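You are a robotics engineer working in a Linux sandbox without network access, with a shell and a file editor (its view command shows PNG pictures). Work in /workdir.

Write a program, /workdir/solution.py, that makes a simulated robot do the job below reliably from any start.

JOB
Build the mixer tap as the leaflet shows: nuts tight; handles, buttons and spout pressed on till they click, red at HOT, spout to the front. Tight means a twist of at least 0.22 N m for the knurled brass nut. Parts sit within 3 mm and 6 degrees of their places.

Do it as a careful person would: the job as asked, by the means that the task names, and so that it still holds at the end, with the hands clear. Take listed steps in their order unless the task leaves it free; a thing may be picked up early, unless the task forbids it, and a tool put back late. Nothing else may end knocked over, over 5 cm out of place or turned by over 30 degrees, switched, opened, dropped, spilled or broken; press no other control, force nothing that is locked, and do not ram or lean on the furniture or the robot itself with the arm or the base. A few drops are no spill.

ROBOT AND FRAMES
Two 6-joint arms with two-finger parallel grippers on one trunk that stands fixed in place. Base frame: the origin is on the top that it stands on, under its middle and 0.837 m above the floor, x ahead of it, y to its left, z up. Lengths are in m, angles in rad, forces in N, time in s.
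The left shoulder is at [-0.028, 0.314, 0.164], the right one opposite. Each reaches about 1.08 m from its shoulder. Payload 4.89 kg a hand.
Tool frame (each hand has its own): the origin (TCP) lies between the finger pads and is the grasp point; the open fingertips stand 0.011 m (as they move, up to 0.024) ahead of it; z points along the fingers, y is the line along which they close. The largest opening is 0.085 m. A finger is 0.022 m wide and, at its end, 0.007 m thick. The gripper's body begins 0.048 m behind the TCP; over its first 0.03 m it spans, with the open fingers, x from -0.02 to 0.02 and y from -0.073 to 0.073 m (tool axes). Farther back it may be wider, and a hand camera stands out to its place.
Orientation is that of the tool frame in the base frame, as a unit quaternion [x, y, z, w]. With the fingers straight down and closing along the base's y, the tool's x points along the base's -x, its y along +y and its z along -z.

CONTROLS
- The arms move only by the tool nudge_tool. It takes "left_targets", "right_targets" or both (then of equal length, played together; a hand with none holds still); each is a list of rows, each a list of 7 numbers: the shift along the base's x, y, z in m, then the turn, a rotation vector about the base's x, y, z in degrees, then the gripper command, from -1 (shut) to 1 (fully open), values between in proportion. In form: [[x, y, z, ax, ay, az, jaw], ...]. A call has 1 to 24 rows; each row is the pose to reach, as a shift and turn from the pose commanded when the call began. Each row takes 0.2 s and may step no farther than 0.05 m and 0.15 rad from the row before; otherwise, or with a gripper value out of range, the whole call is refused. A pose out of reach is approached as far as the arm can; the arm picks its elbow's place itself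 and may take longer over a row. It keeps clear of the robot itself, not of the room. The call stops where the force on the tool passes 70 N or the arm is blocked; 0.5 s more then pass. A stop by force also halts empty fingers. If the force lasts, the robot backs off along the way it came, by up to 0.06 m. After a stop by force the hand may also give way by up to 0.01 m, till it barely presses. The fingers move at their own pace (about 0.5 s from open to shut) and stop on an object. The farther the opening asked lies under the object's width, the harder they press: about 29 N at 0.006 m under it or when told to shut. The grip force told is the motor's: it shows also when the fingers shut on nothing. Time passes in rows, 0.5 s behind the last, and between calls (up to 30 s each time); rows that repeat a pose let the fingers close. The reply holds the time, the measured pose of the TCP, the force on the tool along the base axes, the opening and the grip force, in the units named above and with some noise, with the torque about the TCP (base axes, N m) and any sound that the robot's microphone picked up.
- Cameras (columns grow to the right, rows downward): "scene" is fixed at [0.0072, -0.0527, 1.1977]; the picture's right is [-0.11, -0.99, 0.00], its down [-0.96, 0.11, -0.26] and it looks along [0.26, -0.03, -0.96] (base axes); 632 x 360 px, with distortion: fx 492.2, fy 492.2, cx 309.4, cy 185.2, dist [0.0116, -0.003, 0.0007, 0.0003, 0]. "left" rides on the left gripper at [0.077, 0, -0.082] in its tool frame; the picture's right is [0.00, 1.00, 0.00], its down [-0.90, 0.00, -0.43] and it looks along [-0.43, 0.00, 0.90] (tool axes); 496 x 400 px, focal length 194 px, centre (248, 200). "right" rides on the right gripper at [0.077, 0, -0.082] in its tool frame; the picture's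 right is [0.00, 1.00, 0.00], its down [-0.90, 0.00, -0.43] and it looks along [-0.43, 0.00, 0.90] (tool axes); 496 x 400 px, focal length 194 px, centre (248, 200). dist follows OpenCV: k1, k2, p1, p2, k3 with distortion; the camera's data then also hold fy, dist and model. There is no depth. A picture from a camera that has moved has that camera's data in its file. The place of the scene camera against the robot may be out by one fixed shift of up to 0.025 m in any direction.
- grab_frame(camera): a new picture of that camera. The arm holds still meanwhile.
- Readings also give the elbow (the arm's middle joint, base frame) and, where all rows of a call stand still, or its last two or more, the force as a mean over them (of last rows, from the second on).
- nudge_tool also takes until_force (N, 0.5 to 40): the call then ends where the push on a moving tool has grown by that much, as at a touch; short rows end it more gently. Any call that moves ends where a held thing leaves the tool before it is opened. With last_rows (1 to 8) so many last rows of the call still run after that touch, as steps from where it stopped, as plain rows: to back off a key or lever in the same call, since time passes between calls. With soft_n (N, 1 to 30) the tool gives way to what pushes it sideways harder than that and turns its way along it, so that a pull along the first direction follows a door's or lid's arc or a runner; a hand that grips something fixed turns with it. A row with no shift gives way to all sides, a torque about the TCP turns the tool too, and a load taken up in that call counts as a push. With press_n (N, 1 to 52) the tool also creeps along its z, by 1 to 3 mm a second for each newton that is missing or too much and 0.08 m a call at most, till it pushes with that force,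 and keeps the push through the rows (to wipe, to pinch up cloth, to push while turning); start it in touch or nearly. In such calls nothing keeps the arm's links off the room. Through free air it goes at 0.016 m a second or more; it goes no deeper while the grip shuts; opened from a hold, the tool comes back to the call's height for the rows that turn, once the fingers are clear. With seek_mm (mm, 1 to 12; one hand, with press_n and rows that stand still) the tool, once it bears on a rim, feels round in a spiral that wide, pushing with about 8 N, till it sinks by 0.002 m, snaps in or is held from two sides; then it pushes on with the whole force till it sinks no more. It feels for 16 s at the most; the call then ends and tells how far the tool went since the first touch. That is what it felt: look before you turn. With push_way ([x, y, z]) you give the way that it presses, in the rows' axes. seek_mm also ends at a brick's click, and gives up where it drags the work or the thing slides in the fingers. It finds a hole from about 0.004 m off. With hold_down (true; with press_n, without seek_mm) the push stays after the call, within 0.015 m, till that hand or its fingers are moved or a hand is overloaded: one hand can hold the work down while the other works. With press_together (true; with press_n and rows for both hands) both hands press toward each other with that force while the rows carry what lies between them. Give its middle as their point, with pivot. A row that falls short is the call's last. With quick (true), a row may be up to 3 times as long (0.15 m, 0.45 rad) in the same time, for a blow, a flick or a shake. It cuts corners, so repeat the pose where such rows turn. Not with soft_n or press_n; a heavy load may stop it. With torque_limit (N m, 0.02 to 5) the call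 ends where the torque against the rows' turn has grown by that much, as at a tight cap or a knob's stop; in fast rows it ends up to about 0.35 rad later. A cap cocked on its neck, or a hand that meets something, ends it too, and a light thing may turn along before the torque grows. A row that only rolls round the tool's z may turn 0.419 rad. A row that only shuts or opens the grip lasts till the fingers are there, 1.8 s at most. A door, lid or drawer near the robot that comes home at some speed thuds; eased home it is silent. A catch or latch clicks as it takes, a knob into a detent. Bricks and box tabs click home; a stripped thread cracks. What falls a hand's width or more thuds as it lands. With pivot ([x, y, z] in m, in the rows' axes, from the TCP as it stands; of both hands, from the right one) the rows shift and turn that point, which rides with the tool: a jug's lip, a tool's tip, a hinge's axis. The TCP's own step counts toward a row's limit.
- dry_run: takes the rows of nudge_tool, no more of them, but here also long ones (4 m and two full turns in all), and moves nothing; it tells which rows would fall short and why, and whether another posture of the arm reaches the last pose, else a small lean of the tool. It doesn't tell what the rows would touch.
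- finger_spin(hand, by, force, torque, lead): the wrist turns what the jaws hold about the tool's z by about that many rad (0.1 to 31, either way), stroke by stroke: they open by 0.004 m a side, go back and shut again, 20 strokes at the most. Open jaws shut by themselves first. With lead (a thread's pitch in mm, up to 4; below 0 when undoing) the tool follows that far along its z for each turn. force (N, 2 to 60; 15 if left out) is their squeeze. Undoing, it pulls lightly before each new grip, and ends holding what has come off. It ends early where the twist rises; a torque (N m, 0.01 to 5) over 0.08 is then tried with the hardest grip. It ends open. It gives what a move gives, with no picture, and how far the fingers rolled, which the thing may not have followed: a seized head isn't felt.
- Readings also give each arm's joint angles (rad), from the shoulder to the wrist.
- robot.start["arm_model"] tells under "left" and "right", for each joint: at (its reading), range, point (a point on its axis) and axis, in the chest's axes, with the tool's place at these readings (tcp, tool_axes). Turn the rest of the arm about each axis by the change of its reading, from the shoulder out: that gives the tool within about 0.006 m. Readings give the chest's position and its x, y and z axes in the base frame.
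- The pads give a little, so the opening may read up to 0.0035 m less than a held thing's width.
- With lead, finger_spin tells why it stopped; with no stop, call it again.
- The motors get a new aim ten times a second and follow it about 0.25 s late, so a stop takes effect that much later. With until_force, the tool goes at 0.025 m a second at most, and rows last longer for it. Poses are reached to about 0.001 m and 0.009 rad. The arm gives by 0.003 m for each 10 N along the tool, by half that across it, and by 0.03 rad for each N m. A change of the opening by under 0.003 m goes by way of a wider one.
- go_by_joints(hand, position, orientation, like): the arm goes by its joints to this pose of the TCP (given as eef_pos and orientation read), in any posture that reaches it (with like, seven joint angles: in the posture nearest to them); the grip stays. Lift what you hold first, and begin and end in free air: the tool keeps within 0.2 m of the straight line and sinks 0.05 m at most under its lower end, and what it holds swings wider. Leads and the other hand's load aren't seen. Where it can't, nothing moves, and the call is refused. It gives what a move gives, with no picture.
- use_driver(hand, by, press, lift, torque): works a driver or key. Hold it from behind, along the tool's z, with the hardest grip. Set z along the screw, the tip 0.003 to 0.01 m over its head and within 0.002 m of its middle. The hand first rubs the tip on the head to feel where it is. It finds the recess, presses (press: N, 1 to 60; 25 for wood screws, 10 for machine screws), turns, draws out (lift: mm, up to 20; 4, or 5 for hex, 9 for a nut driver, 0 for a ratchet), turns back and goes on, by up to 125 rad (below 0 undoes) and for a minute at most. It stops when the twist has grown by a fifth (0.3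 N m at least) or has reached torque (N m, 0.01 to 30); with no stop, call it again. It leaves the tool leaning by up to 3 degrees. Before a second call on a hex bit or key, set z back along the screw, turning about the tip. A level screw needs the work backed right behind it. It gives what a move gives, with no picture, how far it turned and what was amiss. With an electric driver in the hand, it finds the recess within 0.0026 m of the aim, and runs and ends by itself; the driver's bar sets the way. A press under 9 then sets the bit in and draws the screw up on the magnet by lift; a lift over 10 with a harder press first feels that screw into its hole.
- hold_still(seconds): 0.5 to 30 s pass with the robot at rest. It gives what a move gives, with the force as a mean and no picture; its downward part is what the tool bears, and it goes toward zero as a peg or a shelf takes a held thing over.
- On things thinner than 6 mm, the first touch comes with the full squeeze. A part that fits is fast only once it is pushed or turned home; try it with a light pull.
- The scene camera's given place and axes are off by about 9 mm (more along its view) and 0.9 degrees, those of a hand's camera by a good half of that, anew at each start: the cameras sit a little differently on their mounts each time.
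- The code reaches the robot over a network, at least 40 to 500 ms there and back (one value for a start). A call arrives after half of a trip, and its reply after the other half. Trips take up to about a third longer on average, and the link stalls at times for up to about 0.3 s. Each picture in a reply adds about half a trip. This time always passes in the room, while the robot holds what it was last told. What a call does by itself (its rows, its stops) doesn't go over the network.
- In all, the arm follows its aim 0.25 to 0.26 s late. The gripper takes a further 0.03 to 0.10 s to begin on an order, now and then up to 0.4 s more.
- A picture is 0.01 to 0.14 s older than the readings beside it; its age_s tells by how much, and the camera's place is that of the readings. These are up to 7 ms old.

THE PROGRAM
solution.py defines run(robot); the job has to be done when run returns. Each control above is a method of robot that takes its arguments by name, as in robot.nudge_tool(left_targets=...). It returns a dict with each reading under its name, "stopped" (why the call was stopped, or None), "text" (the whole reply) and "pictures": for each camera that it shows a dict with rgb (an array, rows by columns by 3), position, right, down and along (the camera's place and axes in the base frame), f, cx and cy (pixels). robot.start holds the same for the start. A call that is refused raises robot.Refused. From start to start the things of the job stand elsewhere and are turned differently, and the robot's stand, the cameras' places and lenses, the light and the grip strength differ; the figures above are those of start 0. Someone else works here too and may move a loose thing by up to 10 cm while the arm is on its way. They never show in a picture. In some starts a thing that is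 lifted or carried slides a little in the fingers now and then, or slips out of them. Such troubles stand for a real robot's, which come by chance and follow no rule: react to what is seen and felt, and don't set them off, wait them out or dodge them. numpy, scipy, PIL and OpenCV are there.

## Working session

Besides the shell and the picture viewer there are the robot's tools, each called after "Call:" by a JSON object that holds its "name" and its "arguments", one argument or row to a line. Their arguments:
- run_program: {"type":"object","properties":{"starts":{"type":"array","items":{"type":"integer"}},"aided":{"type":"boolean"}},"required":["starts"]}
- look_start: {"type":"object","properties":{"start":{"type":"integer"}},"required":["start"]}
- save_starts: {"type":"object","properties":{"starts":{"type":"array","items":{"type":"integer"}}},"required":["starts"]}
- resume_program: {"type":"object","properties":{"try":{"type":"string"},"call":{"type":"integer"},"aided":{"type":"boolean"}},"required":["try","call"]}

Start 0 reads:
clock: 0.0
left_eef_pos: [0.4658, -0.0916, 0.3086]
left_orientation: [0.0, 1.0, 0.0, 0.0]
left_wrist_force: [-0.2, -0.1, -0.1]
left_torque: [-0.01, -0.02, 0.01]
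left_grip_width: 0.0851
left_gripper_force: 0.1
left_joint angles: [0.693, 0.354, 0.0, 1.246, 1.6, 1.571, 0.693]
left_elbow: [0.1695, 0.318, 0.5634]
right_eef_pos: [0.2072, -0.9204, 0.2611]
right_orientation: [0.0, 1.0, 0.0, 0.0]
right_wrist_force: [-0.1, -0.5, -0.2]
right_torque: [-0.01, -0.05, 0.01]
right_grip_width: 0.0855
right_gripper_force: 0.0
right_joint angles: [-1.545, 0.051, 0.0, 1.738, 1.789, 1.571, -1.545]
right_elbow: [0.0662, -0.4404, 0.5895]
chest position: [0.0001, 0.0003, 0.1641]
chest axes: [[1.0, -0.0002, 0.0], [0.0002, 1.0, 0.0], [0.0, 0.0, 1.0]]
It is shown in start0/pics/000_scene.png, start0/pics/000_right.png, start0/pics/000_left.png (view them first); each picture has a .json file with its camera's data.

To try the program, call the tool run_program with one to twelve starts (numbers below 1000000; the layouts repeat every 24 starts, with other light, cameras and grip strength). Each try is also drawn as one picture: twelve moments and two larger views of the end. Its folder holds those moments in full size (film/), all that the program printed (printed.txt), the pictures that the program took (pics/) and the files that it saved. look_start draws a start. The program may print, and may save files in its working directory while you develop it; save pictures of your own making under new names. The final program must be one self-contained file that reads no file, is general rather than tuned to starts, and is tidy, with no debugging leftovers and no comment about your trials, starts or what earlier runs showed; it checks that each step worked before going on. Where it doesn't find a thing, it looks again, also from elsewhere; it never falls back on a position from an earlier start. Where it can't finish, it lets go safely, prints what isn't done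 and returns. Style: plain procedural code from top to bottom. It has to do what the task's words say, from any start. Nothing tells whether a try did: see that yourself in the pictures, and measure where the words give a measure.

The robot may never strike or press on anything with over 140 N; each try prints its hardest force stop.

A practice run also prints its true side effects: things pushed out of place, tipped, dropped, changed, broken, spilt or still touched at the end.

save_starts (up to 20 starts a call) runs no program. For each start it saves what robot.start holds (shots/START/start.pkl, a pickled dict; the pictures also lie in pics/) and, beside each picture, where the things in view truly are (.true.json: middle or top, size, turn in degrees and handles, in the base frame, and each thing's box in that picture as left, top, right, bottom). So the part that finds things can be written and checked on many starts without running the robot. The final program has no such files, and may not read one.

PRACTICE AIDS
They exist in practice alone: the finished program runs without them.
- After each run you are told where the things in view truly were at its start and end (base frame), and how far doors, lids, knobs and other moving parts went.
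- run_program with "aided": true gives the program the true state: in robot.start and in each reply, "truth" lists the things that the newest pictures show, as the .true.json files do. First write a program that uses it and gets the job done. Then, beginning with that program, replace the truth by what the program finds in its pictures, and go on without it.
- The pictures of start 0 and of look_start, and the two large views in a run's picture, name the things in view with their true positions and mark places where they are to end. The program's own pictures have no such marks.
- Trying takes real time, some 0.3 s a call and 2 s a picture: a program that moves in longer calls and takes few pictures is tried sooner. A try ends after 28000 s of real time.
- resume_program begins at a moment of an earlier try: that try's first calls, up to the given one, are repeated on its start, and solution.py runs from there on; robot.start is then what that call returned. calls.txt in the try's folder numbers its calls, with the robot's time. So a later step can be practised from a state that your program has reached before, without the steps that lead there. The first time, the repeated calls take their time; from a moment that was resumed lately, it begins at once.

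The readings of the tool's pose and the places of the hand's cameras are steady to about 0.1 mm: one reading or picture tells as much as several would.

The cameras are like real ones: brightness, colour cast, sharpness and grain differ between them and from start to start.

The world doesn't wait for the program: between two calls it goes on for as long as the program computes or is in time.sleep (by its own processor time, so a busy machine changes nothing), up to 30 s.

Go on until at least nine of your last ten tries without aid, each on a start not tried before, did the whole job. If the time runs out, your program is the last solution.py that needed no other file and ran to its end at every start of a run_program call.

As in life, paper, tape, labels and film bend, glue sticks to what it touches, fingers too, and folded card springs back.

```bash
cd /workdir; ls -laR . | head -50; for f in start0/pics/*.json; do echo $f; cat $f; echo; done; nproc; free -g; python3 -V; pip list 2>/dev/null
```

```text
.:
total 16
drwxr-xr-x  4 agent agent 4096 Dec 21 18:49 .
drwxr-xr-x 22 root  root  4096 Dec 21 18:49 ..
drwxr-xr-x  2 agent agent 4096 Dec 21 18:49 pics
drwxr-xr-x  3 agent agent 4096 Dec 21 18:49 start0

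./pics:
total 8
drwxr-xr-x 2 agent agent 4096 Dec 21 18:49 .
drwxr-xr-x 4 agent agent 4096 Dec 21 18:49 ..

./start0:
total 12
drwxr-xr-x 3 agent agent 4096 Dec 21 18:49 .
drwxr-xr-x 4 agent agent 4096 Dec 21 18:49 ..
drwxr-xr-x 2 agent agent 4096 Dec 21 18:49 pics

./start0/pics:
total 940
drwxr-xr-x 2 agent agent   4096 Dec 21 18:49 .
drwxr-xr-x 3 agent agent   4096 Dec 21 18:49 ..
-rw-r--r-- 1 agent agent    194 Jan  1  1970 000_left.json
-rw-r--r-- 1 agent agent 305775 Jan  1  1970 000_left.png
-rw-r--r-- 1 agent agent    193 Jan  1  1970 000_right.json
-rw-r--r-- 1 agent agent 280788 Jan  1  1970 000_right.png
-rw-r--r-- 1 agent agent    275 Jan  1  1970 000_scene.json
-rw-r--r-- 1 agent agent 352142 Jan  1  1970 000_scene.png
start0/pics/000_left.json
{"position": [0.3882, -0.0914, 0.3909], "right": [0.0, 1.0, -0.0001], "down": [0.9027, 0.0001, 0.4304], "along": [0.4304, -0.0001, -0.9027], "f": 193.5, "cx": 248.0, "cy": 200.0, "age_s": 0.022}
start0/pics/000_right.json
{"position": [0.1303, -0.9201, 0.3433], "right": [-0.0003, 1.0, -0.0001], "down": [0.9027, 0.0003, 0.4304], "along": [0.4304, 0.0, -0.9027], "f": 193.5, "cx": 248.0, "cy": 200.0, "age_s": 0.05}
start0/pics/000_scene.json
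{"position": [0.0072, -0.0527, 1.1977], "right": [-0.1097, -0.994, 0.0], "down": [-0.9586, 0.1058, -0.2643], "along": [0.2627, -0.029, -0.9644], "f": 492.2, "cx": 309.4, "cy": 185.2, "fy": 492.2, "dist": [0.0116, -0.003, 0.0007, 0.0003, 0], "model": "radial", "age_s": 0.035}
2
               total        used        free      shared  buff/cache   available
Mem:               3           0           3           0           0           3
Swap:              0           0           0
Python 3.13.15
```

View /workdir/start0/pics/000_scene.png

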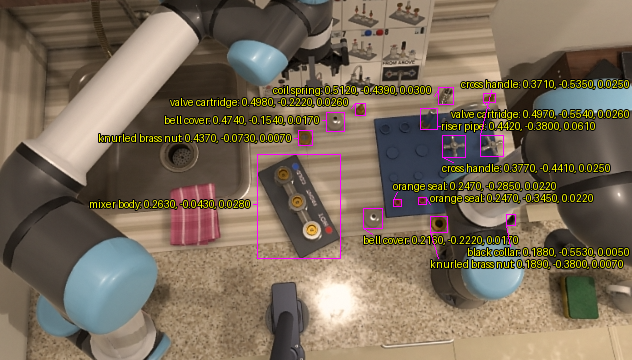

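View /workdir/start0/pics/000_left.png

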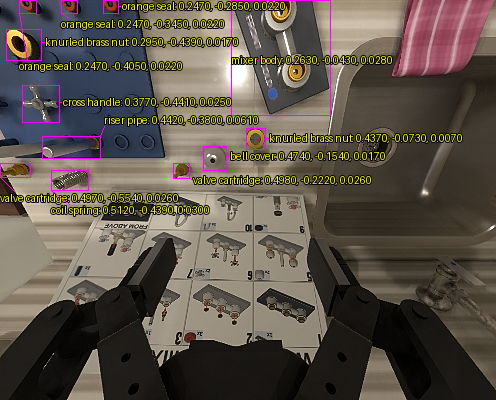

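View /workdir/start0/pics/000_right.png

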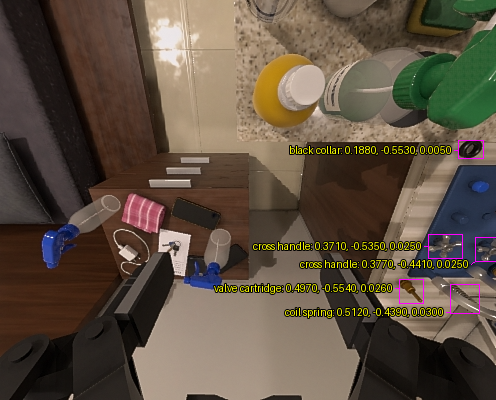

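Call:
{"name": "save_starts", "arguments": {
  "starts": [0,1,2,3,4,5,6,7,8,9,10,11,12,13,14,15,16,17,18,19]
}}

```text
shots/0: start.pkl, pics/000_scene.true.json, pics/000_right.true.json, pics/000_left.true.json
shots/1: start.pkl, pics/000_scene.true.json, pics/000_right.true.json, pics/000_left.true.json
shots/2: start.pkl, pics/000_scene.true.json, pics/000_right.true.json, pics/000_left.true.json
shots/3: start.pkl, pics/000_scene.true.json, pics/000_right.true.json, pics/000_left.true.json
shots/4: start.pkl, pics/000_scene.true.json, pics/000_right.true.json, pics/000_left.true.json
shots/5: start.pkl, pics/000_scene.true.json, pics/000_right.true.json, pics/000_left.true.json
shots/6: start.pkl, pics/000_scene.true.json, pics/000_right.true.json, pics/000_left.true.json
shots/7: start.pkl, pics/000_scene.true.json, pics/000_right.true.json, pics/000_left.true.json
shots/8: start.pkl, pics/000_scene.true.json, pics/000_right.true.json, pics/000_left.true.json
shots/9: start.pkl, pics/000_scene.true.json, pics/000_right.true.json, pics/000_left.true.json
shots/10: start.pkl, pics/000_scene.true.json, pics/000_right.true.json, pics/000_left.true.json
shots/11: start.pkl, pics/000_scene.true.json, pics/000_right.true.json, pics/000_left.true.json
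shots/12: start.pkl, pics/000_scene.true.json, pics/000_right.true.json, pics/000_left.true.json
shots/13: start.pkl, pics/000_scene.true.json, pics/000_right.true.json, pics/000_left.true.json
shots/14: start.pkl, pics/000_scene.true.json, pics/000_right.true.json, pics/000_left.true.json
shots/15: start.pkl, pics/000_scene.true.json, pics/000_right.true.json, pics/000_left.true.json
shots/16: start.pkl, pics/000_scene.true.json, pics/000_right.true.json, pics/000_left.true.json
shots/17: start.pkl, pics/000_scene.true.json, pics/000_right.true.json, pics/000_left.true.json
shots/18: start.pkl, pics/000_scene.true.json, pics/000_right.true.json, pics/000_left.true.json
shots/19: start.pkl, pics/000_scene.true.json, pics/000_right.true.json, pics/000_left.true.json
```

Call:
{"name": "save_starts", "arguments": {
  "starts": [20,21,22,23,24,25,48]
}}

```text
shots/20: start.pkl, pics/000_scene.true.json, pics/000_right.true.json, pics/000_left.true.json
shots/21: start.pkl, pics/000_scene.true.json, pics/000_right.true.json, pics/000_left.true.json
shots/22: start.pkl, pics/000_scene.true.json, pics/000_right.true.json, pics/000_left.true.json
shots/23: start.pkl, pics/000_scene.true.json, pics/000_right.true.json, pics/000_left.true.json
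shots/24: start.pkl, pics/000_scene.true.json, pics/000_right.true.json, pics/000_left.true.json
shots/25: start.pkl, pics/000_scene.true.json, pics/000_right.true.json, pics/000_left.true.json
shots/48: start.pkl, pics/000_scene.true.json, pics/000_right.true.json, pics/000_left.true.json
```

```bash
cd /workdir; ls -R shots/0; cat shots/0/pics/000_scene.true.json; echo; python3 -c "
import pickle,numpy as np
s=pickle.load(open('shots/0/start.pkl','rb'))
for k,v in s.items():
    if k=='pictures':
        for c,p in v.items(): print(c,{a:(b if a!='rgb' else b.shape) for a,b in p.items()})
    else: print(k,v)
"; python3 -c "import cv2,scipy,numpy,PIL;print(cv2.__version__,scipy.__version__,numpy.__version__,PIL.__version__)"; python3 -c "import matplotlib" ; python3 -c "import torch"; python3 -c "import sklearn"; which gcc g++ cc
```

```text
shots/0:
pics
start.pkl

shots/0/pics:
000_left.json
000_left.png
000_left.true.json
000_right.json
000_right.png
000_right.true.json
000_scene.json
000_scene.png
000_scene.true.json
{"time_s": 0.0, "things": [{"name": "mixer body", "centre": [0.263, -0.043, 0.028], "size": [0.24, 0.11, 0.056], "yaw": 22.0, "tilt": 0, "foot_top_z": [0.0, 0.056], "box": [257, 154, 340, 258]}, {"name": "orange seal", "centre": [0.247, -0.285, 0.022], "size": [0.018, 0.018, 0.006], "yaw": -90.0, "tilt": 0, "foot_top_z": [0.019, 0.025], "box": [393, 199, 401, 206]}, {"name": "orange seal", "centre": [0.247, -0.345, 0.022], "size": [0.018, 0.018, 0.006], "yaw": -90.0, "tilt": 0, "foot_top_z": [0.019, 0.025], "box": [418, 197, 426, 204]}, {"name": "orange seal", "centre": [0.247, -0.405, 0.022], "size": [0.018, 0.018, 0.006], "yaw": -90.0, "tilt": 0, "foot_top_z": [0.019, 0.025]}, {"name": "valve cartridge", "centre": [0.498, -0.222, 0.026], "size": [0.025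, 0.025, 0.052], "yaw": -35.0, "tilt": 0, "foot_top_z": [0.0, 0.053], "box": [355, 103, 365, 115]}, {"name": "bell cover", "centre": [0.216, -0.222, 0.017], "size": [0.044, 0.044, 0.034], "yaw": 90.0, "tilt": 0, "foot_top_z": [0.0, 0.034], "box": [363, 208, 382, 228]}, {"name": "valve cartridge", "centre": [0.497, -0.554, 0.026], "size": [0.025, 0.025, 0.052], "yaw": -127.0, "tilt": 0, "foot_top_z": [0.0, 0.053], "box": [483, 93, 495, 102]}, {"name": "bell cover", "centre": [0.474, -0.154, 0.017], "size": [0.044, 0.044, 0.034], "yaw": 55.0, "tilt": 0, "foot_top_z": [0.0, 0.034], "box": [326, 112, 344, 131]}, {"name": "riser pipe", "centre": [0.442, -0.38, 0.061], "size": [0.025, 0.025, 0.102], "yaw": -90.0, "tilt": 0, "foot_top_z": [0.01, 0.112], "box": [420, 108, 437, 129]}, {"name": "coil spring", "centre": [0.512, -0.439, 0.03], "size": [0.026, 0.024, 0.06], "yaw": -122.0, "tilt": 0, "foot_top_z": [0.0, 0.06], "box": [438, 87, 453, 104]}, {"name": "black collar", "centre": [0.188, -0.553, 0.005], "size": [0.029, 0.028, 0.01], "yaw": 112.0, "tilt": 0, "foot_top_z": [0.0, 0.01], "box": [506, 214, 515, 225]}, {"name": "knurled brass nut", "centre": [0.437, -0.073, 0.007], "size": [0.036, 0.036, 0.015], "yaw": 94.0, "tilt": 0, "foot_top_z": [0.0, 0.015], "box": [298, 130, 312, 145]}, {"name": "knurled brass nut", "centre": [0.295, -0.439, 0.017], "size": [0.036, 0.036, 0.015], "yaw": 117.0, "tilt": 0, "foot_top_z": [0.01, 0.025]}, {"name": "knurled brass nut", "centre": [0.189, -0.38, 0.007], "size": [0.036, 0.036, 0.015], "yaw": -123.0, "tilt": 0, "foot_top_z": [0.0, 0.015], "box": [430, 216, 447, 232]}, {"name": "cross handle", "centre": [0.377, -0.441, 0.025], "size": [0.057, 0.057, 0.029], "yaw": -90.0, "tilt": 0, "foot_top_z": [0.01, 0.039], "box": [442, 135, 465, 157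]}, {"name": "cross handle", "centre": [0.371, -0.535, 0.025], "size": [0.057, 0.057, 0.029], "yaw": -73.0, "tilt": 0, "foot_top_z": [0.01, 0.039], "box": [480, 135, 503, 156]}]}
stopped None
text clock: 0.0
left_eef_pos: [0.4658, -0.0916, 0.3086]
left_orientation: [0.0, 1.0, 0.0, 0.0]
left_wrist_force: [-0.2, -0.1, -0.1]
left_torque: [-0.01, -0.02, 0.01]
left_grip_width: 0.0851
left_gripper_force: 0.1
left_joint angles: [0.693, 0.354, 0.0, 1.246, 1.6, 1.571, 0.693]
left_elbow: [0.1695, 0.318, 0.5634]
right_eef_pos: [0.2072, -0.9204, 0.2611]
right_orientation: [0.0, 1.0, 0.0, 0.0]
right_wrist_force: [-0.1, -0.5, -0.2]
right_torque: [-0.01, -0.05, 0.01]
right_grip_width: 0.0855
right_gripper_force: 0.0
right_joint angles: [-1.545, 0.051, 0.0, 1.738, 1.789, 1.571, -1.545]
right_elbow: [0.0662, -0.4404, 0.5895]
chest position: [0.0001, 0.0003, 0.1641]
chest axes: [[1.0, -0.0002, 0.0], [0.0002, 1.0, 0.0], [0.0, 0.0, 1.0]]
clock 0.0
left_eef_pos [0.4658, -0.0916, 0.3086]
left_orientation [0.0, 1.0, 0.0, 0.0]
left_wrist_force [-0.2, -0.1, -0.1]
left_torque [-0.01, -0.02, 0.01]
left_grip_width 0.0851
left_gripper_force 0.1
left_joint angles [0.693, 0.354, 0.0, 1.246, 1.6, 1.571, 0.693]
left_elbow [0.1695, 0.318, 0.5634]
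right_eef_pos [0.2072, -0.9204, 0.2611]
right_orientation [0.0, 1.0, 0.0, 0.0]
right_wrist_force [-0.1, -0.5, -0.2]
right_torque [-0.01, -0.05, 0.01]
right_grip_width 0.0855
right_gripper_force 0.0
right_joint angles [-1.545, 0.051, 0.0, 1.738, 1.789, 1.571, -1.545]
right_elbow [0.0662, -0.4404, 0.5895]
chest position [0.0001, 0.0003, 0.1641]
chest axes [[1.0, -0.0002, 0.0], [0.0002, 1.0, 0.0], [0.0, 0.0, 1.0]]
scene {'position': array([ 0.0072, -0.0527,  1.1977]), 'right': array([-0.1097, -0.994 ,  0.    ]), 'down': array([-0.9586,  0.1058, -0.2643]), 'along': array([ 0.2627, -0.029 , -0.9644]), 'f': 492.2, 'cx': 309.4, 'cy': 185.2, 'fy': 492.2, 'dist': array([ 0.0116, -0.003 ,  0.0007,  0.0003,  0.    ]), 'model': 'radial', 'age_s': 0.035, 'rgb': (360, 632, 3)}
right {'position': array([ 0.1303, -0.9201,  0.3433]), 'right': array([-3.e-04,  1.e+00, -1.e-04]), 'down': array([9.027e-01, 3.000e-04, 4.304e-01]), 'along': array([ 0.4304,  0.    , -0.9027]), 'f': 193.5, 'cx': 248.0, 'cy': 200.0, 'age_s': 0.05, 'rgb': (400, 496, 3)}
left {'position': array([ 0.3882, -0.0914,  0.3909]), 'right': array([ 0.e+00,  1.e+00, -1.e-04]), 'down': array([9.027e-01, 1.000e-04, 4.304e-01]), 'along': array([ 4.304e-01, -1.000e-04, -9.027e-01]), 'f': 193.5, 'cx': 248.0, 'cy': 200.0, 'age_s': 0.022, 'rgb': (400, 496, 3)}
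arm_model {'left': {'at': [0.69359, 0.35395, 0.0, 1.24686, 1.60064, 1.5708, 0.69324], 'range': [[-2.96706, 2.96706], [-1.65806, 1.95477], [0.0, 0.0], [0.03491, 2.86234], [-1.15192, 4.76475], [-2.96706, 2.96706], [-3.05433, 3.05433]], 'point': [[0.06, 0.42, 0.0], [-0.0282, 0.3139, 0.0], [-0.0282, 0.3139, 0.0], [0.1688, 0.3204, 0.3987], [0.4701, 0.07, 0.3869], [0.3889, -0.0277, 0.3869], [0.4658, -0.0916, 0.2869]], 'axis': [[0.0, 0.0, -1.0], [0.6393, 0.769, 0.0], [0.0, 0.0, 0.0], [0.6393, 0.769, 0.0], [-0.6393, -0.769, 0.0], [0.769, -0.6393, -0.0001], [0.0001, 0.0, 1.0]], 'slides': [False, False, False, False, False, False, False], 'tcp': [0.4658, -0.0916, 0.1449], 'tool_axes': [[-1.0, 0.0003, 0.0001], [0.0003, 1.0, 0.0], [-0.0001, 0.0, -1.0]]}, 'right': {'at': [-1.54444, 0.05044, 0.0, 1.73905, 1.78949, 1.5708, -1.54444], 'range': [[-2.96706, 2.96706], [-1.65806, 1.95477], [0.0, 0.0], [0.03491, 2.86234], [-1.15192, 4.76475], [-2.96706, 2.96706], [-3.05433, 3.05433]], 'point': [[0.06, -0.42, 0.0], [0.198, -0.4164, 0.0], [0.198, -0.4164, 0.0], [0.0676, -0.4413, 0.4245], [0.0777, -0.8238, 0.3394], [0.2046, -0.8204, 0.3394], [0.2073, -0.9204, 0.2394]], 'axis': [[0.0, 0.0, 1.0], [0.9997, 0.0264, 0.0], [0.0, 0.0, 0.0], [0.9997, 0.0264, 0.0], [-0.9997, -0.0264, 0.0], [-0.0264, 0.9997, 0.0], [0.0, 0.0, -1.0]], 'slides': [False, False, False, False, False, False, False], 'tcp': [0.2073, -0.9204, 0.0974], 'tool_axes': [[-1.0, 0.0, 0.0], [0.0, 1.0, 0.0], [0.0, 0.0, -1.0]]}}
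4.12.0 1.16.1 2.3.5 12.3.0Traceback (most recent call last):
  File "<string>", line 1, in <module>
    import matplotlib
ModuleNotFoundError: No module named 'matplotlib'
Traceback (most recent call last):
  File "<string>", line 1, in <module>
    import torch
ModuleNotFoundError: No module named 'torch'
Traceback (most recent call last):
  File "<string>", line 1, in <module>
    import sklearn
ModuleNotFoundError: No module named 'sklearn'
which: no gcc in (/usr/local/sbin:/usr/local/bin:/usr/sbin:/usr/bin:/sbin:/bin)
which: no g++ in (/usr/local/sbin:/usr/local/bin:/usr/sbin:/usr/bin:/sbin:/bin)
which: no cc in (/usr/local/sbin:/usr/local/bin:/usr/sbin:/usr/bin:/sbin:/bin)
```

```bash
cd /workdir; mkdir -p v; python3 -c "
import cv2,numpy as np
for g in range(6):
    ims=[cv2.resize(cv2.imread(f'shots/{i}/pics/000_scene.png'),None,fx=1.5,fy=1.5,interpolation=cv2.INTER_CUBIC) for i in range(g*4,g*4+4)]
    print([i.shape for i in ims])
    cv2.imwrite(f'v/sc{g}.png',np.vstack([np.hstack(ims[:2]),np.hstack(ims[2:])]))
"
```

```text
[(540, 948, 3), (540, 948, 3), (540, 948, 3), (540, 948, 3)]
[(540, 948, 3), (540, 948, 3), (540, 948, 3), (540, 948, 3)]
[(540, 948, 3), (540, 948, 3), (540, 948, 3), (540, 948, 3)]
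[(540, 948, 3), (540, 948, 3), (540, 948, 3), (540, 948, 3)]
[(540, 948, 3), (540, 948, 3), (540, 948, 3), (540, 948, 3)]
[(540, 948, 3), (540, 948, 3), (540, 948, 3), (540, 948, 3)]
```

View /workdir/v/sc0.png

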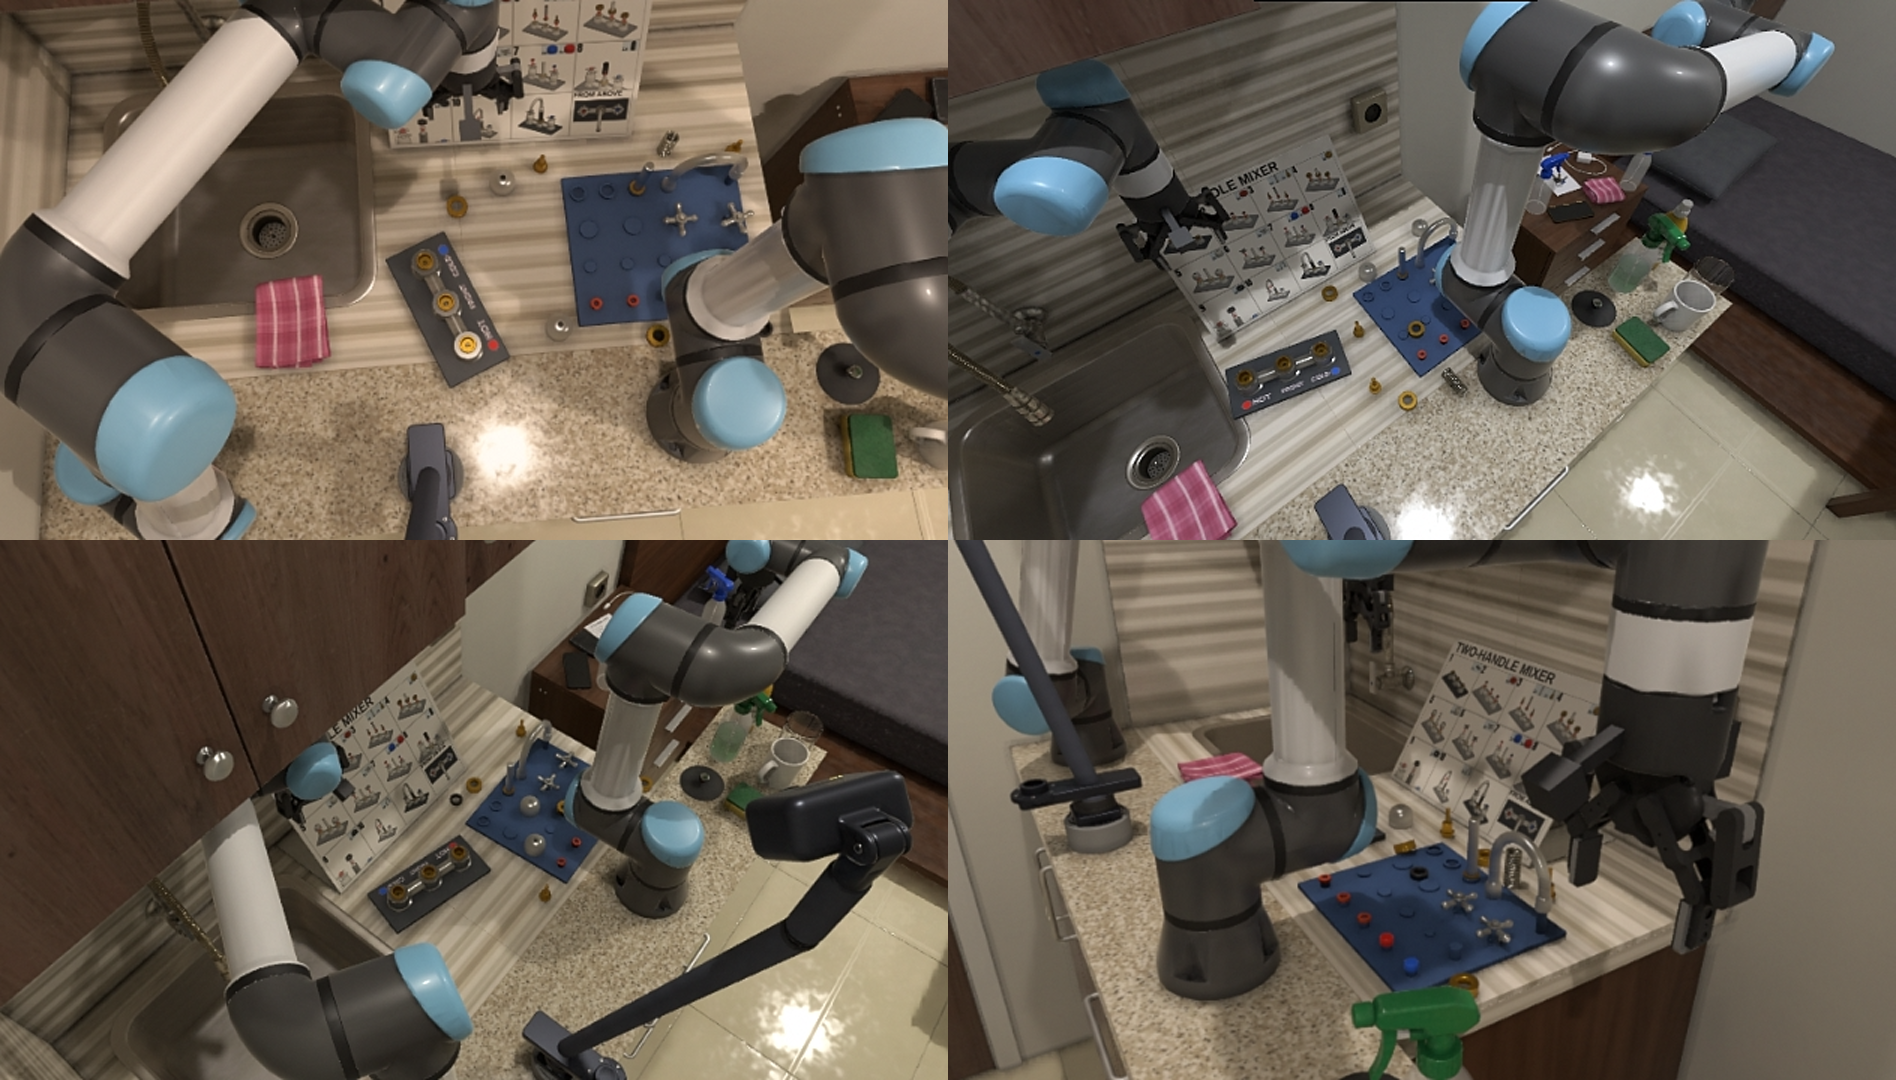

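View /workdir/v/sc1.png

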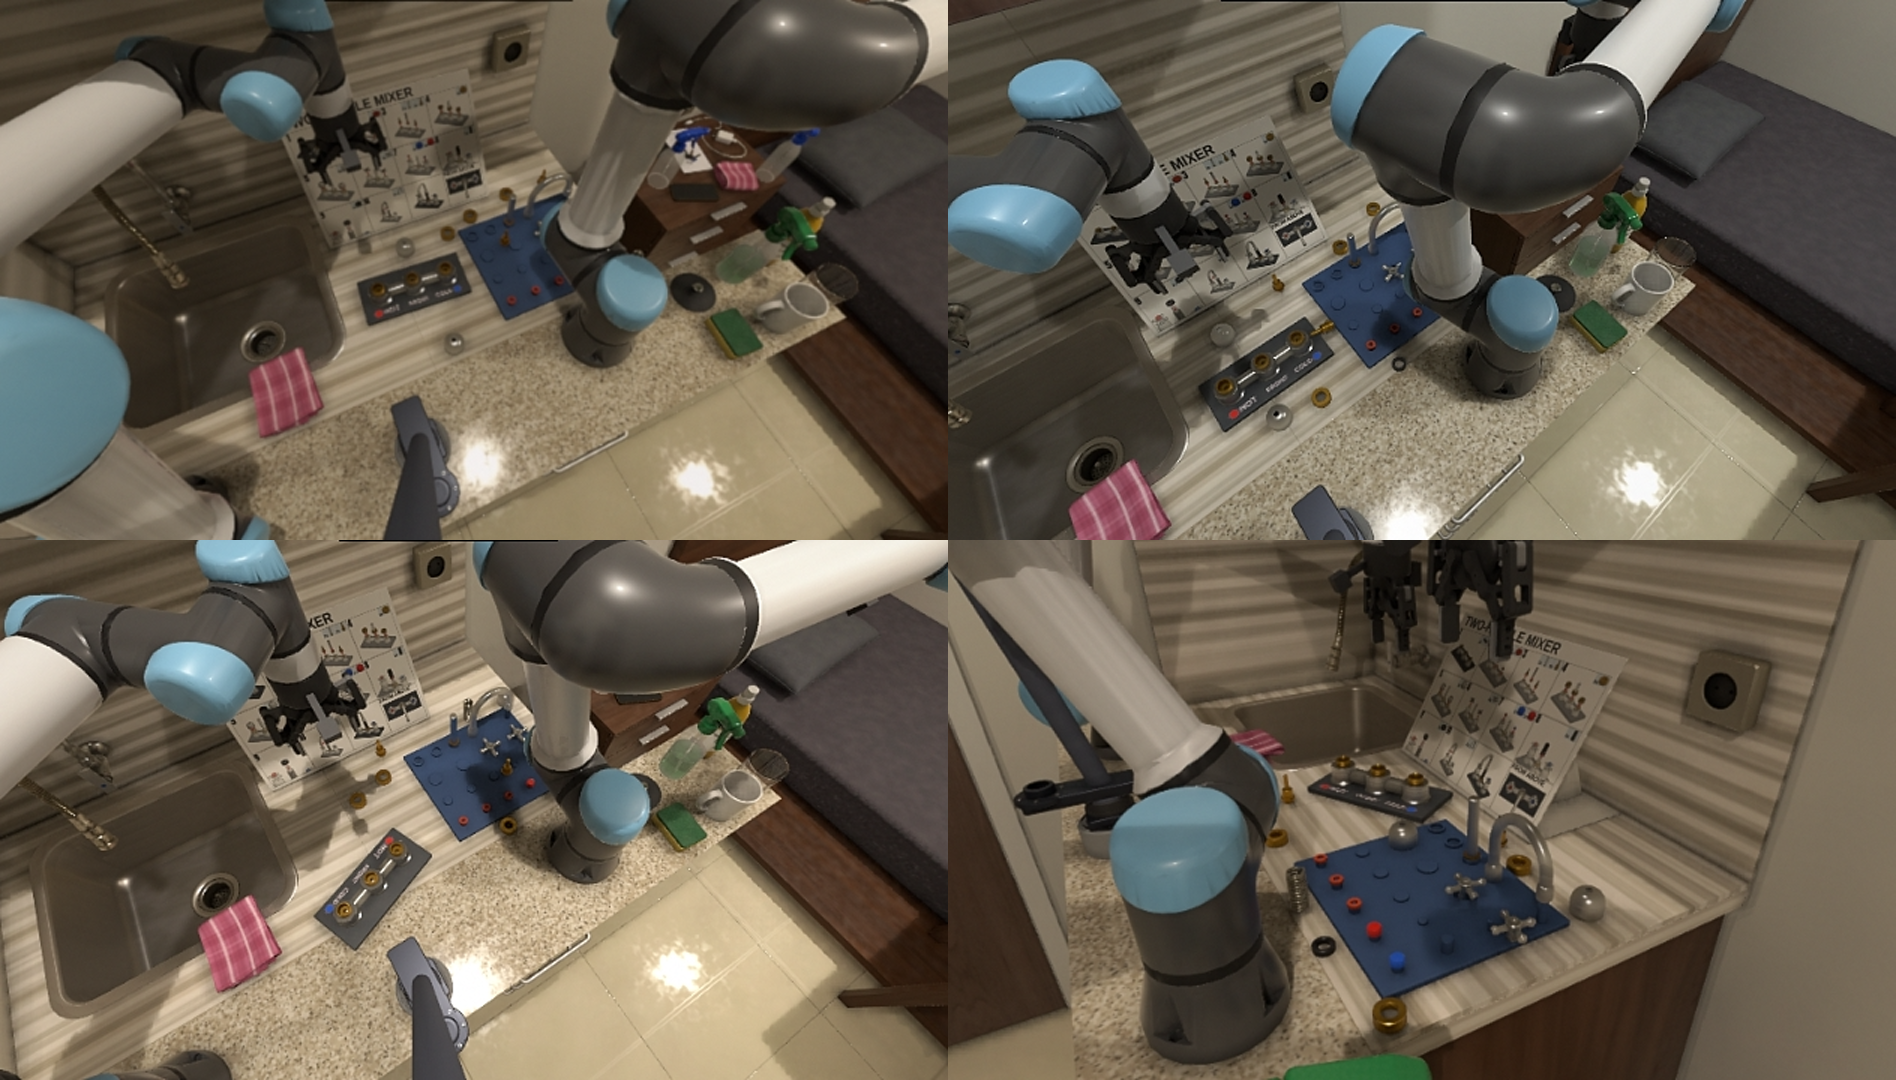

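```bash
cd /workdir; cat > truthlist.py <<'E'
import json,pickle,sys,numpy as np
def things(i):
    out={}
    for c in ['scene','left','right']:
        for t in json.load(open(f'shots/{i}/pics/000_{c}.true.json'))['things']:
            out[(t['name'],tuple(t['centre']))]=t
    return list(out.values())
if __name__=='__main__':
  for i in map(int,sys.argv[1:]):
    s=pickle.load(open(f'shots/{i}/start.pkl','rb'))
    print('==',i,s['left_eef_pos'],s['right_eef_pos'],s['left_orientation'],s['right_orientation'], 'cam',s['pictures']['scene']['position'], 'f',s['pictures']['left']['f'],s['pictures']['right']['f'],s['pictures']['left']['rgb'].shape, s['arm_model']['left']['point'][0],s['arm_model']['right']['point'][0],s['chest position'])
    for t in sorted(things(i),key=lambda t:t['name']):
        print('  ',t['name'],t['centre'],t['size'],t['yaw'],t['tilt'],t['foot_top_z'],{k:v for k,v in t.items() if k not in('name','centre','size','yaw','tilt','foot_top_z','box')} or '')
E
python3 truthlist.py 0 1 2 3 5
```

```text
== 0 [0.4658, -0.0916, 0.3086] [0.2072, -0.9204, 0.2611] [0.0, 1.0, 0.0, 0.0] [0.0, 1.0, 0.0, 0.0] cam [ 0.0072 -0.0527  1.1977] f 193.5 193.5 (400, 496, 3) [0.06, 0.42, 0.0] [0.06, -0.42, 0.0] [0.0001, 0.0003, 0.1641]
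   bell cover [0.216, -0.222, 0.017] [0.044, 0.044, 0.034] 90.0 0 [0.0, 0.034] 
   bell cover [0.474, -0.154, 0.017] [0.044, 0.044, 0.034] 55.0 0 [0.0, 0.034] 
   black collar [0.188, -0.553, 0.005] [0.029, 0.028, 0.01] 112.0 0 [0.0, 0.01] 
   coil spring [0.512, -0.439, 0.03] [0.026, 0.024, 0.06] -122.0 0 [0.0, 0.06] 
   cross handle [0.377, -0.441, 0.025] [0.057, 0.057, 0.029] -90.0 0 [0.01, 0.039] 
   cross handle [0.371, -0.535, 0.025] [0.057, 0.057, 0.029] -73.0 0 [0.01, 0.039] 
   knurled brass nut [0.437, -0.073, 0.007] [0.036, 0.036, 0.015] 94.0 0 [0.0, 0.015] 
   knurled brass nut [0.295, -0.439, 0.017] [0.036, 0.036, 0.015] 117.0 0 [0.01, 0.025] 
   knurled brass nut [0.189, -0.38, 0.007] [0.036, 0.036, 0.015] -123.0 0 [0.0, 0.015] 
   mixer body [0.263, -0.043, 0.028] [0.24, 0.11, 0.056] 22.0 0 [0.0, 0.056] 
   orange seal [0.247, -0.285, 0.022] [0.018, 0.018, 0.006] -90.0 0 [0.019, 0.025] 
   orange seal [0.247, -0.345, 0.022] [0.018, 0.018, 0.006] -90.0 0 [0.019, 0.025] 
   orange seal [0.247, -0.405, 0.022] [0.018, 0.018, 0.006] -90.0 0 [0.019, 0.025] 
   riser pipe [0.442, -0.38, 0.061] [0.025, 0.025, 0.102] -90.0 0 [0.01, 0.112] 
   valve cartridge [0.498, -0.222, 0.026] [0.025, 0.025, 0.052] -35.0 0 [0.0, 0.053] 
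   valve cartridge [0.497, -0.554, 0.026] [0.025, 0.025, 0.052] -127.0 0 [0.0, 0.053] 
== 1 [0.4743, -0.0204, 0.2969] [0.2073, -0.9199, 0.2748] [0.0, 1.0, 0.0, 0.0] [0.0, 1.0, 0.0, 0.0] cam [-0.0846 -0.0578  0.8239] f 193.5 193.5 (400, 496, 3) [0.06, 0.42, 0.0] [0.06, -0.42, 0.0] [0.0001, -0.0, 0.1639]
   bell cover [0.452, -0.318, 0.017] [0.044, 0.044, 0.034] -64.0 0 [0.0, 0.034] 
   bell cover [0.487, -0.507, 0.017] [0.044, 0.044, 0.034] -51.0 0 [0.0, 0.034] 
   black collar [0.14, -0.584, 0.005] [0.029, 0.028, 0.01] 176.0 0 [0.0, 0.01] 
   coil spring [0.113, -0.303, 0.012] [0.026, 0.024, 0.06] 90.0 90 [-0.004, 0.028] 
   cross handle [0.327, -0.441, 0.025] [0.057, 0.057, 0.029] -90.0 0 [0.01, 0.039] 
   cross handle [0.327, -0.52, 0.025] [0.057, 0.057, 0.029] -90.0 0 [0.01, 0.039] 
   knurled brass nut [0.141, -0.205, 0.007] [0.036, 0.036, 0.015] -156.0 0 [0.0, 0.015] 
   knurled brass nut [0.253, -0.313, 0.017] [0.036, 0.036, 0.015] 8.0 0 [0.01, 0.025] 
   knurled brass nut [0.457, -0.215, 0.007] [0.036, 0.036, 0.015] 18.0 0 [0.0, 0.015] 
   mixer body [0.341, -0.046, 0.029] [0.24, 0.11, 0.056] -104.0 0 [0.0, 0.058] 
   orange seal [0.197, -0.285, 0.022] [0.018, 0.018, 0.006] -90.0 0 [0.019, 0.025] 
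   orange seal [0.197, -0.345, 0.022] [0.018, 0.018, 0.006] -90.0 0 [0.019, 0.025] 
   orange seal [0.197, -0.405, 0.022] [0.018, 0.018, 0.006] -90.0 0 [0.019, 0.025] 
   riser pipe [0.392, -0.38, 0.061] [0.025, 0.025, 0.102] -90.0 0 [0.01, 0.112] 
   valve cartridge [0.329, -0.212, 0.026] [0.025, 0.025, 0.052] 27.0 0 [0.0, 0.053] 
   valve cartridge [0.203, -0.169, 0.026] [0.025, 0.025, 0.052] 86.0 0 [0.0, 0.053] 
== 2 [0.5606, -0.023, 0.3077] [0.2075, -0.9162, 0.3003] [0.0, 1.0, 0.0, 0.0] [0.0, 1.0, 0.0, 0.0] cam [-0.1242  0.3838  1.3548] f 193.5 193.5 (400, 496, 3) [0.06, 0.42, 0.0] [0.06, -0.42, 0.0] [-0.0002, 0.0002, 0.1639]
   bell cover [0.299, -0.342, 0.027] [0.044, 0.044, 0.034] -16.0 0 [0.01, 0.044] 
   bell cover [0.366, -0.415, 0.027] [0.044, 0.044, 0.034] -87.0 0 [0.01, 0.044] 
   black collar [0.513, -0.339, 0.005] [0.029, 0.028, 0.01] 45.0 0 [0.0, 0.01] 
   coil spring [0.282, -0.573, 0.04] [0.026, 0.024, 0.06] 15.0 0 [0.01, 0.07] 
   cross handle [0.37, -0.491, 0.025] [0.057, 0.057, 0.029] -87.0 0 [0.01, 0.039] 
   knurled brass nut [0.505, -0.394, 0.007] [0.036, 0.036, 0.015] -96.0 0 [0.0, 0.015] 
   knurled brass nut [0.205, -0.636, 0.007] [0.036, 0.036, 0.015] -154.0 0 [0.0, 0.015] 
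   knurled brass nut [0.304, -0.463, 0.017] [0.036, 0.036, 0.015] -87.0 0 [0.01, 0.025] 
   mixer body [0.421, -0.139, 0.028] [0.24, 0.11, 0.056] 76.0 0 [0.0, 0.056] 
   orange seal [0.232, -0.343, 0.022] [0.018, 0.018, 0.006] -87.0 0 [0.019, 0.025] 
   orange seal [0.235, -0.403, 0.022] [0.018, 0.018, 0.006] -87.0 0 [0.019, 0.025] 
   orange seal [0.238, -0.463, 0.022] [0.018, 0.018, 0.006] -87.0 0 [0.019, 0.025] 
   red button [0.242, -0.522, 0.024] [0.018, 0.018, 0.01] -87.0 0 [0.019, 0.029] 
   riser pipe [0.432, -0.427, 0.061] [0.025, 0.025, 0.102] -87.0 0 [0.01, 0.112] 
   valve cartridge [0.215, -0.261, 0.026] [0.025, 0.025, 0.052] -130.0 0 [0.0, 0.053] 
   valve cartridge [0.514, -0.586, 0.026] [0.025, 0.025, 0.052] -26.0 0 [0.0, 0.053] 
== 3 [0.4727, -0.045, 0.288] [0.2079, -0.9131, 0.3126] [0.0, 1.0, 0.0, 0.0] [0.0, 1.0, 0.0, 0.0] cam [-0.1439 -1.1659  0.5547] f 193.5 193.5 (400, 496, 3) [0.06, 0.42, 0.0] [0.06, -0.42, 0.0] [0.0001, -0.0, 0.164]
   bell cover [0.459, -0.199, 0.017] [0.044, 0.044, 0.034] -105.0 0 [0.0, 0.034] 
   black collar [0.38, -0.383, 0.015] [0.029, 0.028, 0.01] 108.0 0 [0.01, 0.02] 
   coil spring [0.495, -0.461, 0.03] [0.026, 0.024, 0.06] -178.0 0 [0.0, 0.06] 
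   cross handle [0.378, -0.491, 0.025] [0.057, 0.057, 0.029] -90.0 0 [0.01, 0.039] 
   cross handle [0.378, -0.57, 0.025] [0.057, 0.057, 0.029] -90.0 0 [0.01, 0.039] 
   knurled brass nut [0.405, -0.3, 0.016] [0.036, 0.036, 0.015] 158.0 32 [-0.003, 0.035] 
   knurled brass nut [0.29, -0.626, 0.007] [0.036, 0.036, 0.015] 141.0 0 [0.0, 0.015] 
   knurled brass nut [0.503, -0.383, 0.007] [0.036, 0.036, 0.015] -17.0 0 [0.0, 0.015] 
   mixer body [0.344, -0.124, 0.028] [0.24, 0.11, 0.056] 93.0 0 [0.0, 0.056] 
   orange seal [0.248, -0.335, 0.022] [0.018, 0.018, 0.006] -90.0 0 [0.019, 0.025] 
   orange seal [0.248, -0.395, 0.022] [0.018, 0.018, 0.006] -90.0 0 [0.019, 0.025] 
   orange seal [0.248, -0.455, 0.022] [0.018, 0.018, 0.006] -90.0 0 [0.019, 0.025] 
   red button [0.248, -0.515, 0.024] [0.018, 0.018, 0.01] -90.0 0 [0.019, 0.029] 
   riser pipe [0.443, -0.43, 0.061] [0.025, 0.025, 0.102] -90.0 0 [0.01, 0.112] 
   valve cartridge [0.502, -0.279, 0.026] [0.025, 0.025, 0.052] 123.0 0 [0.0, 0.053] 
   valve cartridge [0.514, -0.519, 0.026] [0.025, 0.025, 0.052] -118.0 0 [0.0, 0.053] 
== 5 [0.3861, -0.0423, 0.302] [0.2878, -0.7651, 0.3349] [0.0, 1.0, 0.0, 0.0] [0.0, 1.0, 0.001, -0.001] cam [-0.0885 -0.0573  0.8206] f 193.5 193.5 (400, 496, 3) [0.06, 0.42, 0.0] [0.06, -0.42, 0.0] [-0.0, -0.0001, 0.164]
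   bell cover [0.463, -0.014, 0.017] [0.044, 0.044, 0.034] 46.0 0 [0.0, 0.034] 
   bell cover [0.24, -0.021, 0.017] [0.044, 0.044, 0.034] -6.0 0 [0.0, 0.034] 
   black collar [0.186, -0.258, 0.005] [0.029, 0.028, 0.01] -80.0 0 [0.0, 0.01] 
   coil spring [0.193, -0.46, 0.03] [0.026, 0.024, 0.06] 63.0 0 [0.0, 0.06] 
   cross handle [0.359, -0.376, 0.025] [0.057, 0.057, 0.029] 107.0 0 [0.01, 0.039] 
   knurled brass nut [0.224, -0.101, 0.007] [0.036, 0.036, 0.015] 156.0 0 [0.0, 0.015] 
   knurled brass nut [0.506, -0.33, 0.007] [0.036, 0.036, 0.015] -54.0 0 [0.0, 0.015] 
   knurled brass nut [0.556, -0.463, 0.007] [0.036, 0.036, 0.015] -118.0 0 [0.0, 0.015] 
   mixer body [0.337, -0.049, 0.028] [0.24, 0.11, 0.056] -89.0 0 [0.0, 0.056] 
   orange seal [0.247, -0.235, 0.022] [0.018, 0.018, 0.006] -90.0 0 [0.019, 0.025] 
   orange seal [0.247, -0.295, 0.022] [0.018, 0.018, 0.006] -90.0 0 [0.019, 0.025] 
   orange seal [0.247, -0.355, 0.022] [0.018, 0.018, 0.006] -90.0 0 [0.019, 0.025] 
   red button [0.247, -0.415, 0.024] [0.018, 0.018, 0.01] -90.0 0 [0.019, 0.029] 
   riser pipe [0.442, -0.33, 0.061] [0.025, 0.025, 0.102] -90.0 0 [0.01, 0.112] 
   valve cartridge [0.499, -0.162, 0.026] [0.025, 0.025, 0.052] 76.0 0 [0.0, 0.053] 
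   valve cartridge [0.344, -0.178, 0.016] [0.025, 0.025, 0.052] 8.0 77 [-0.007, 0.039] 
```

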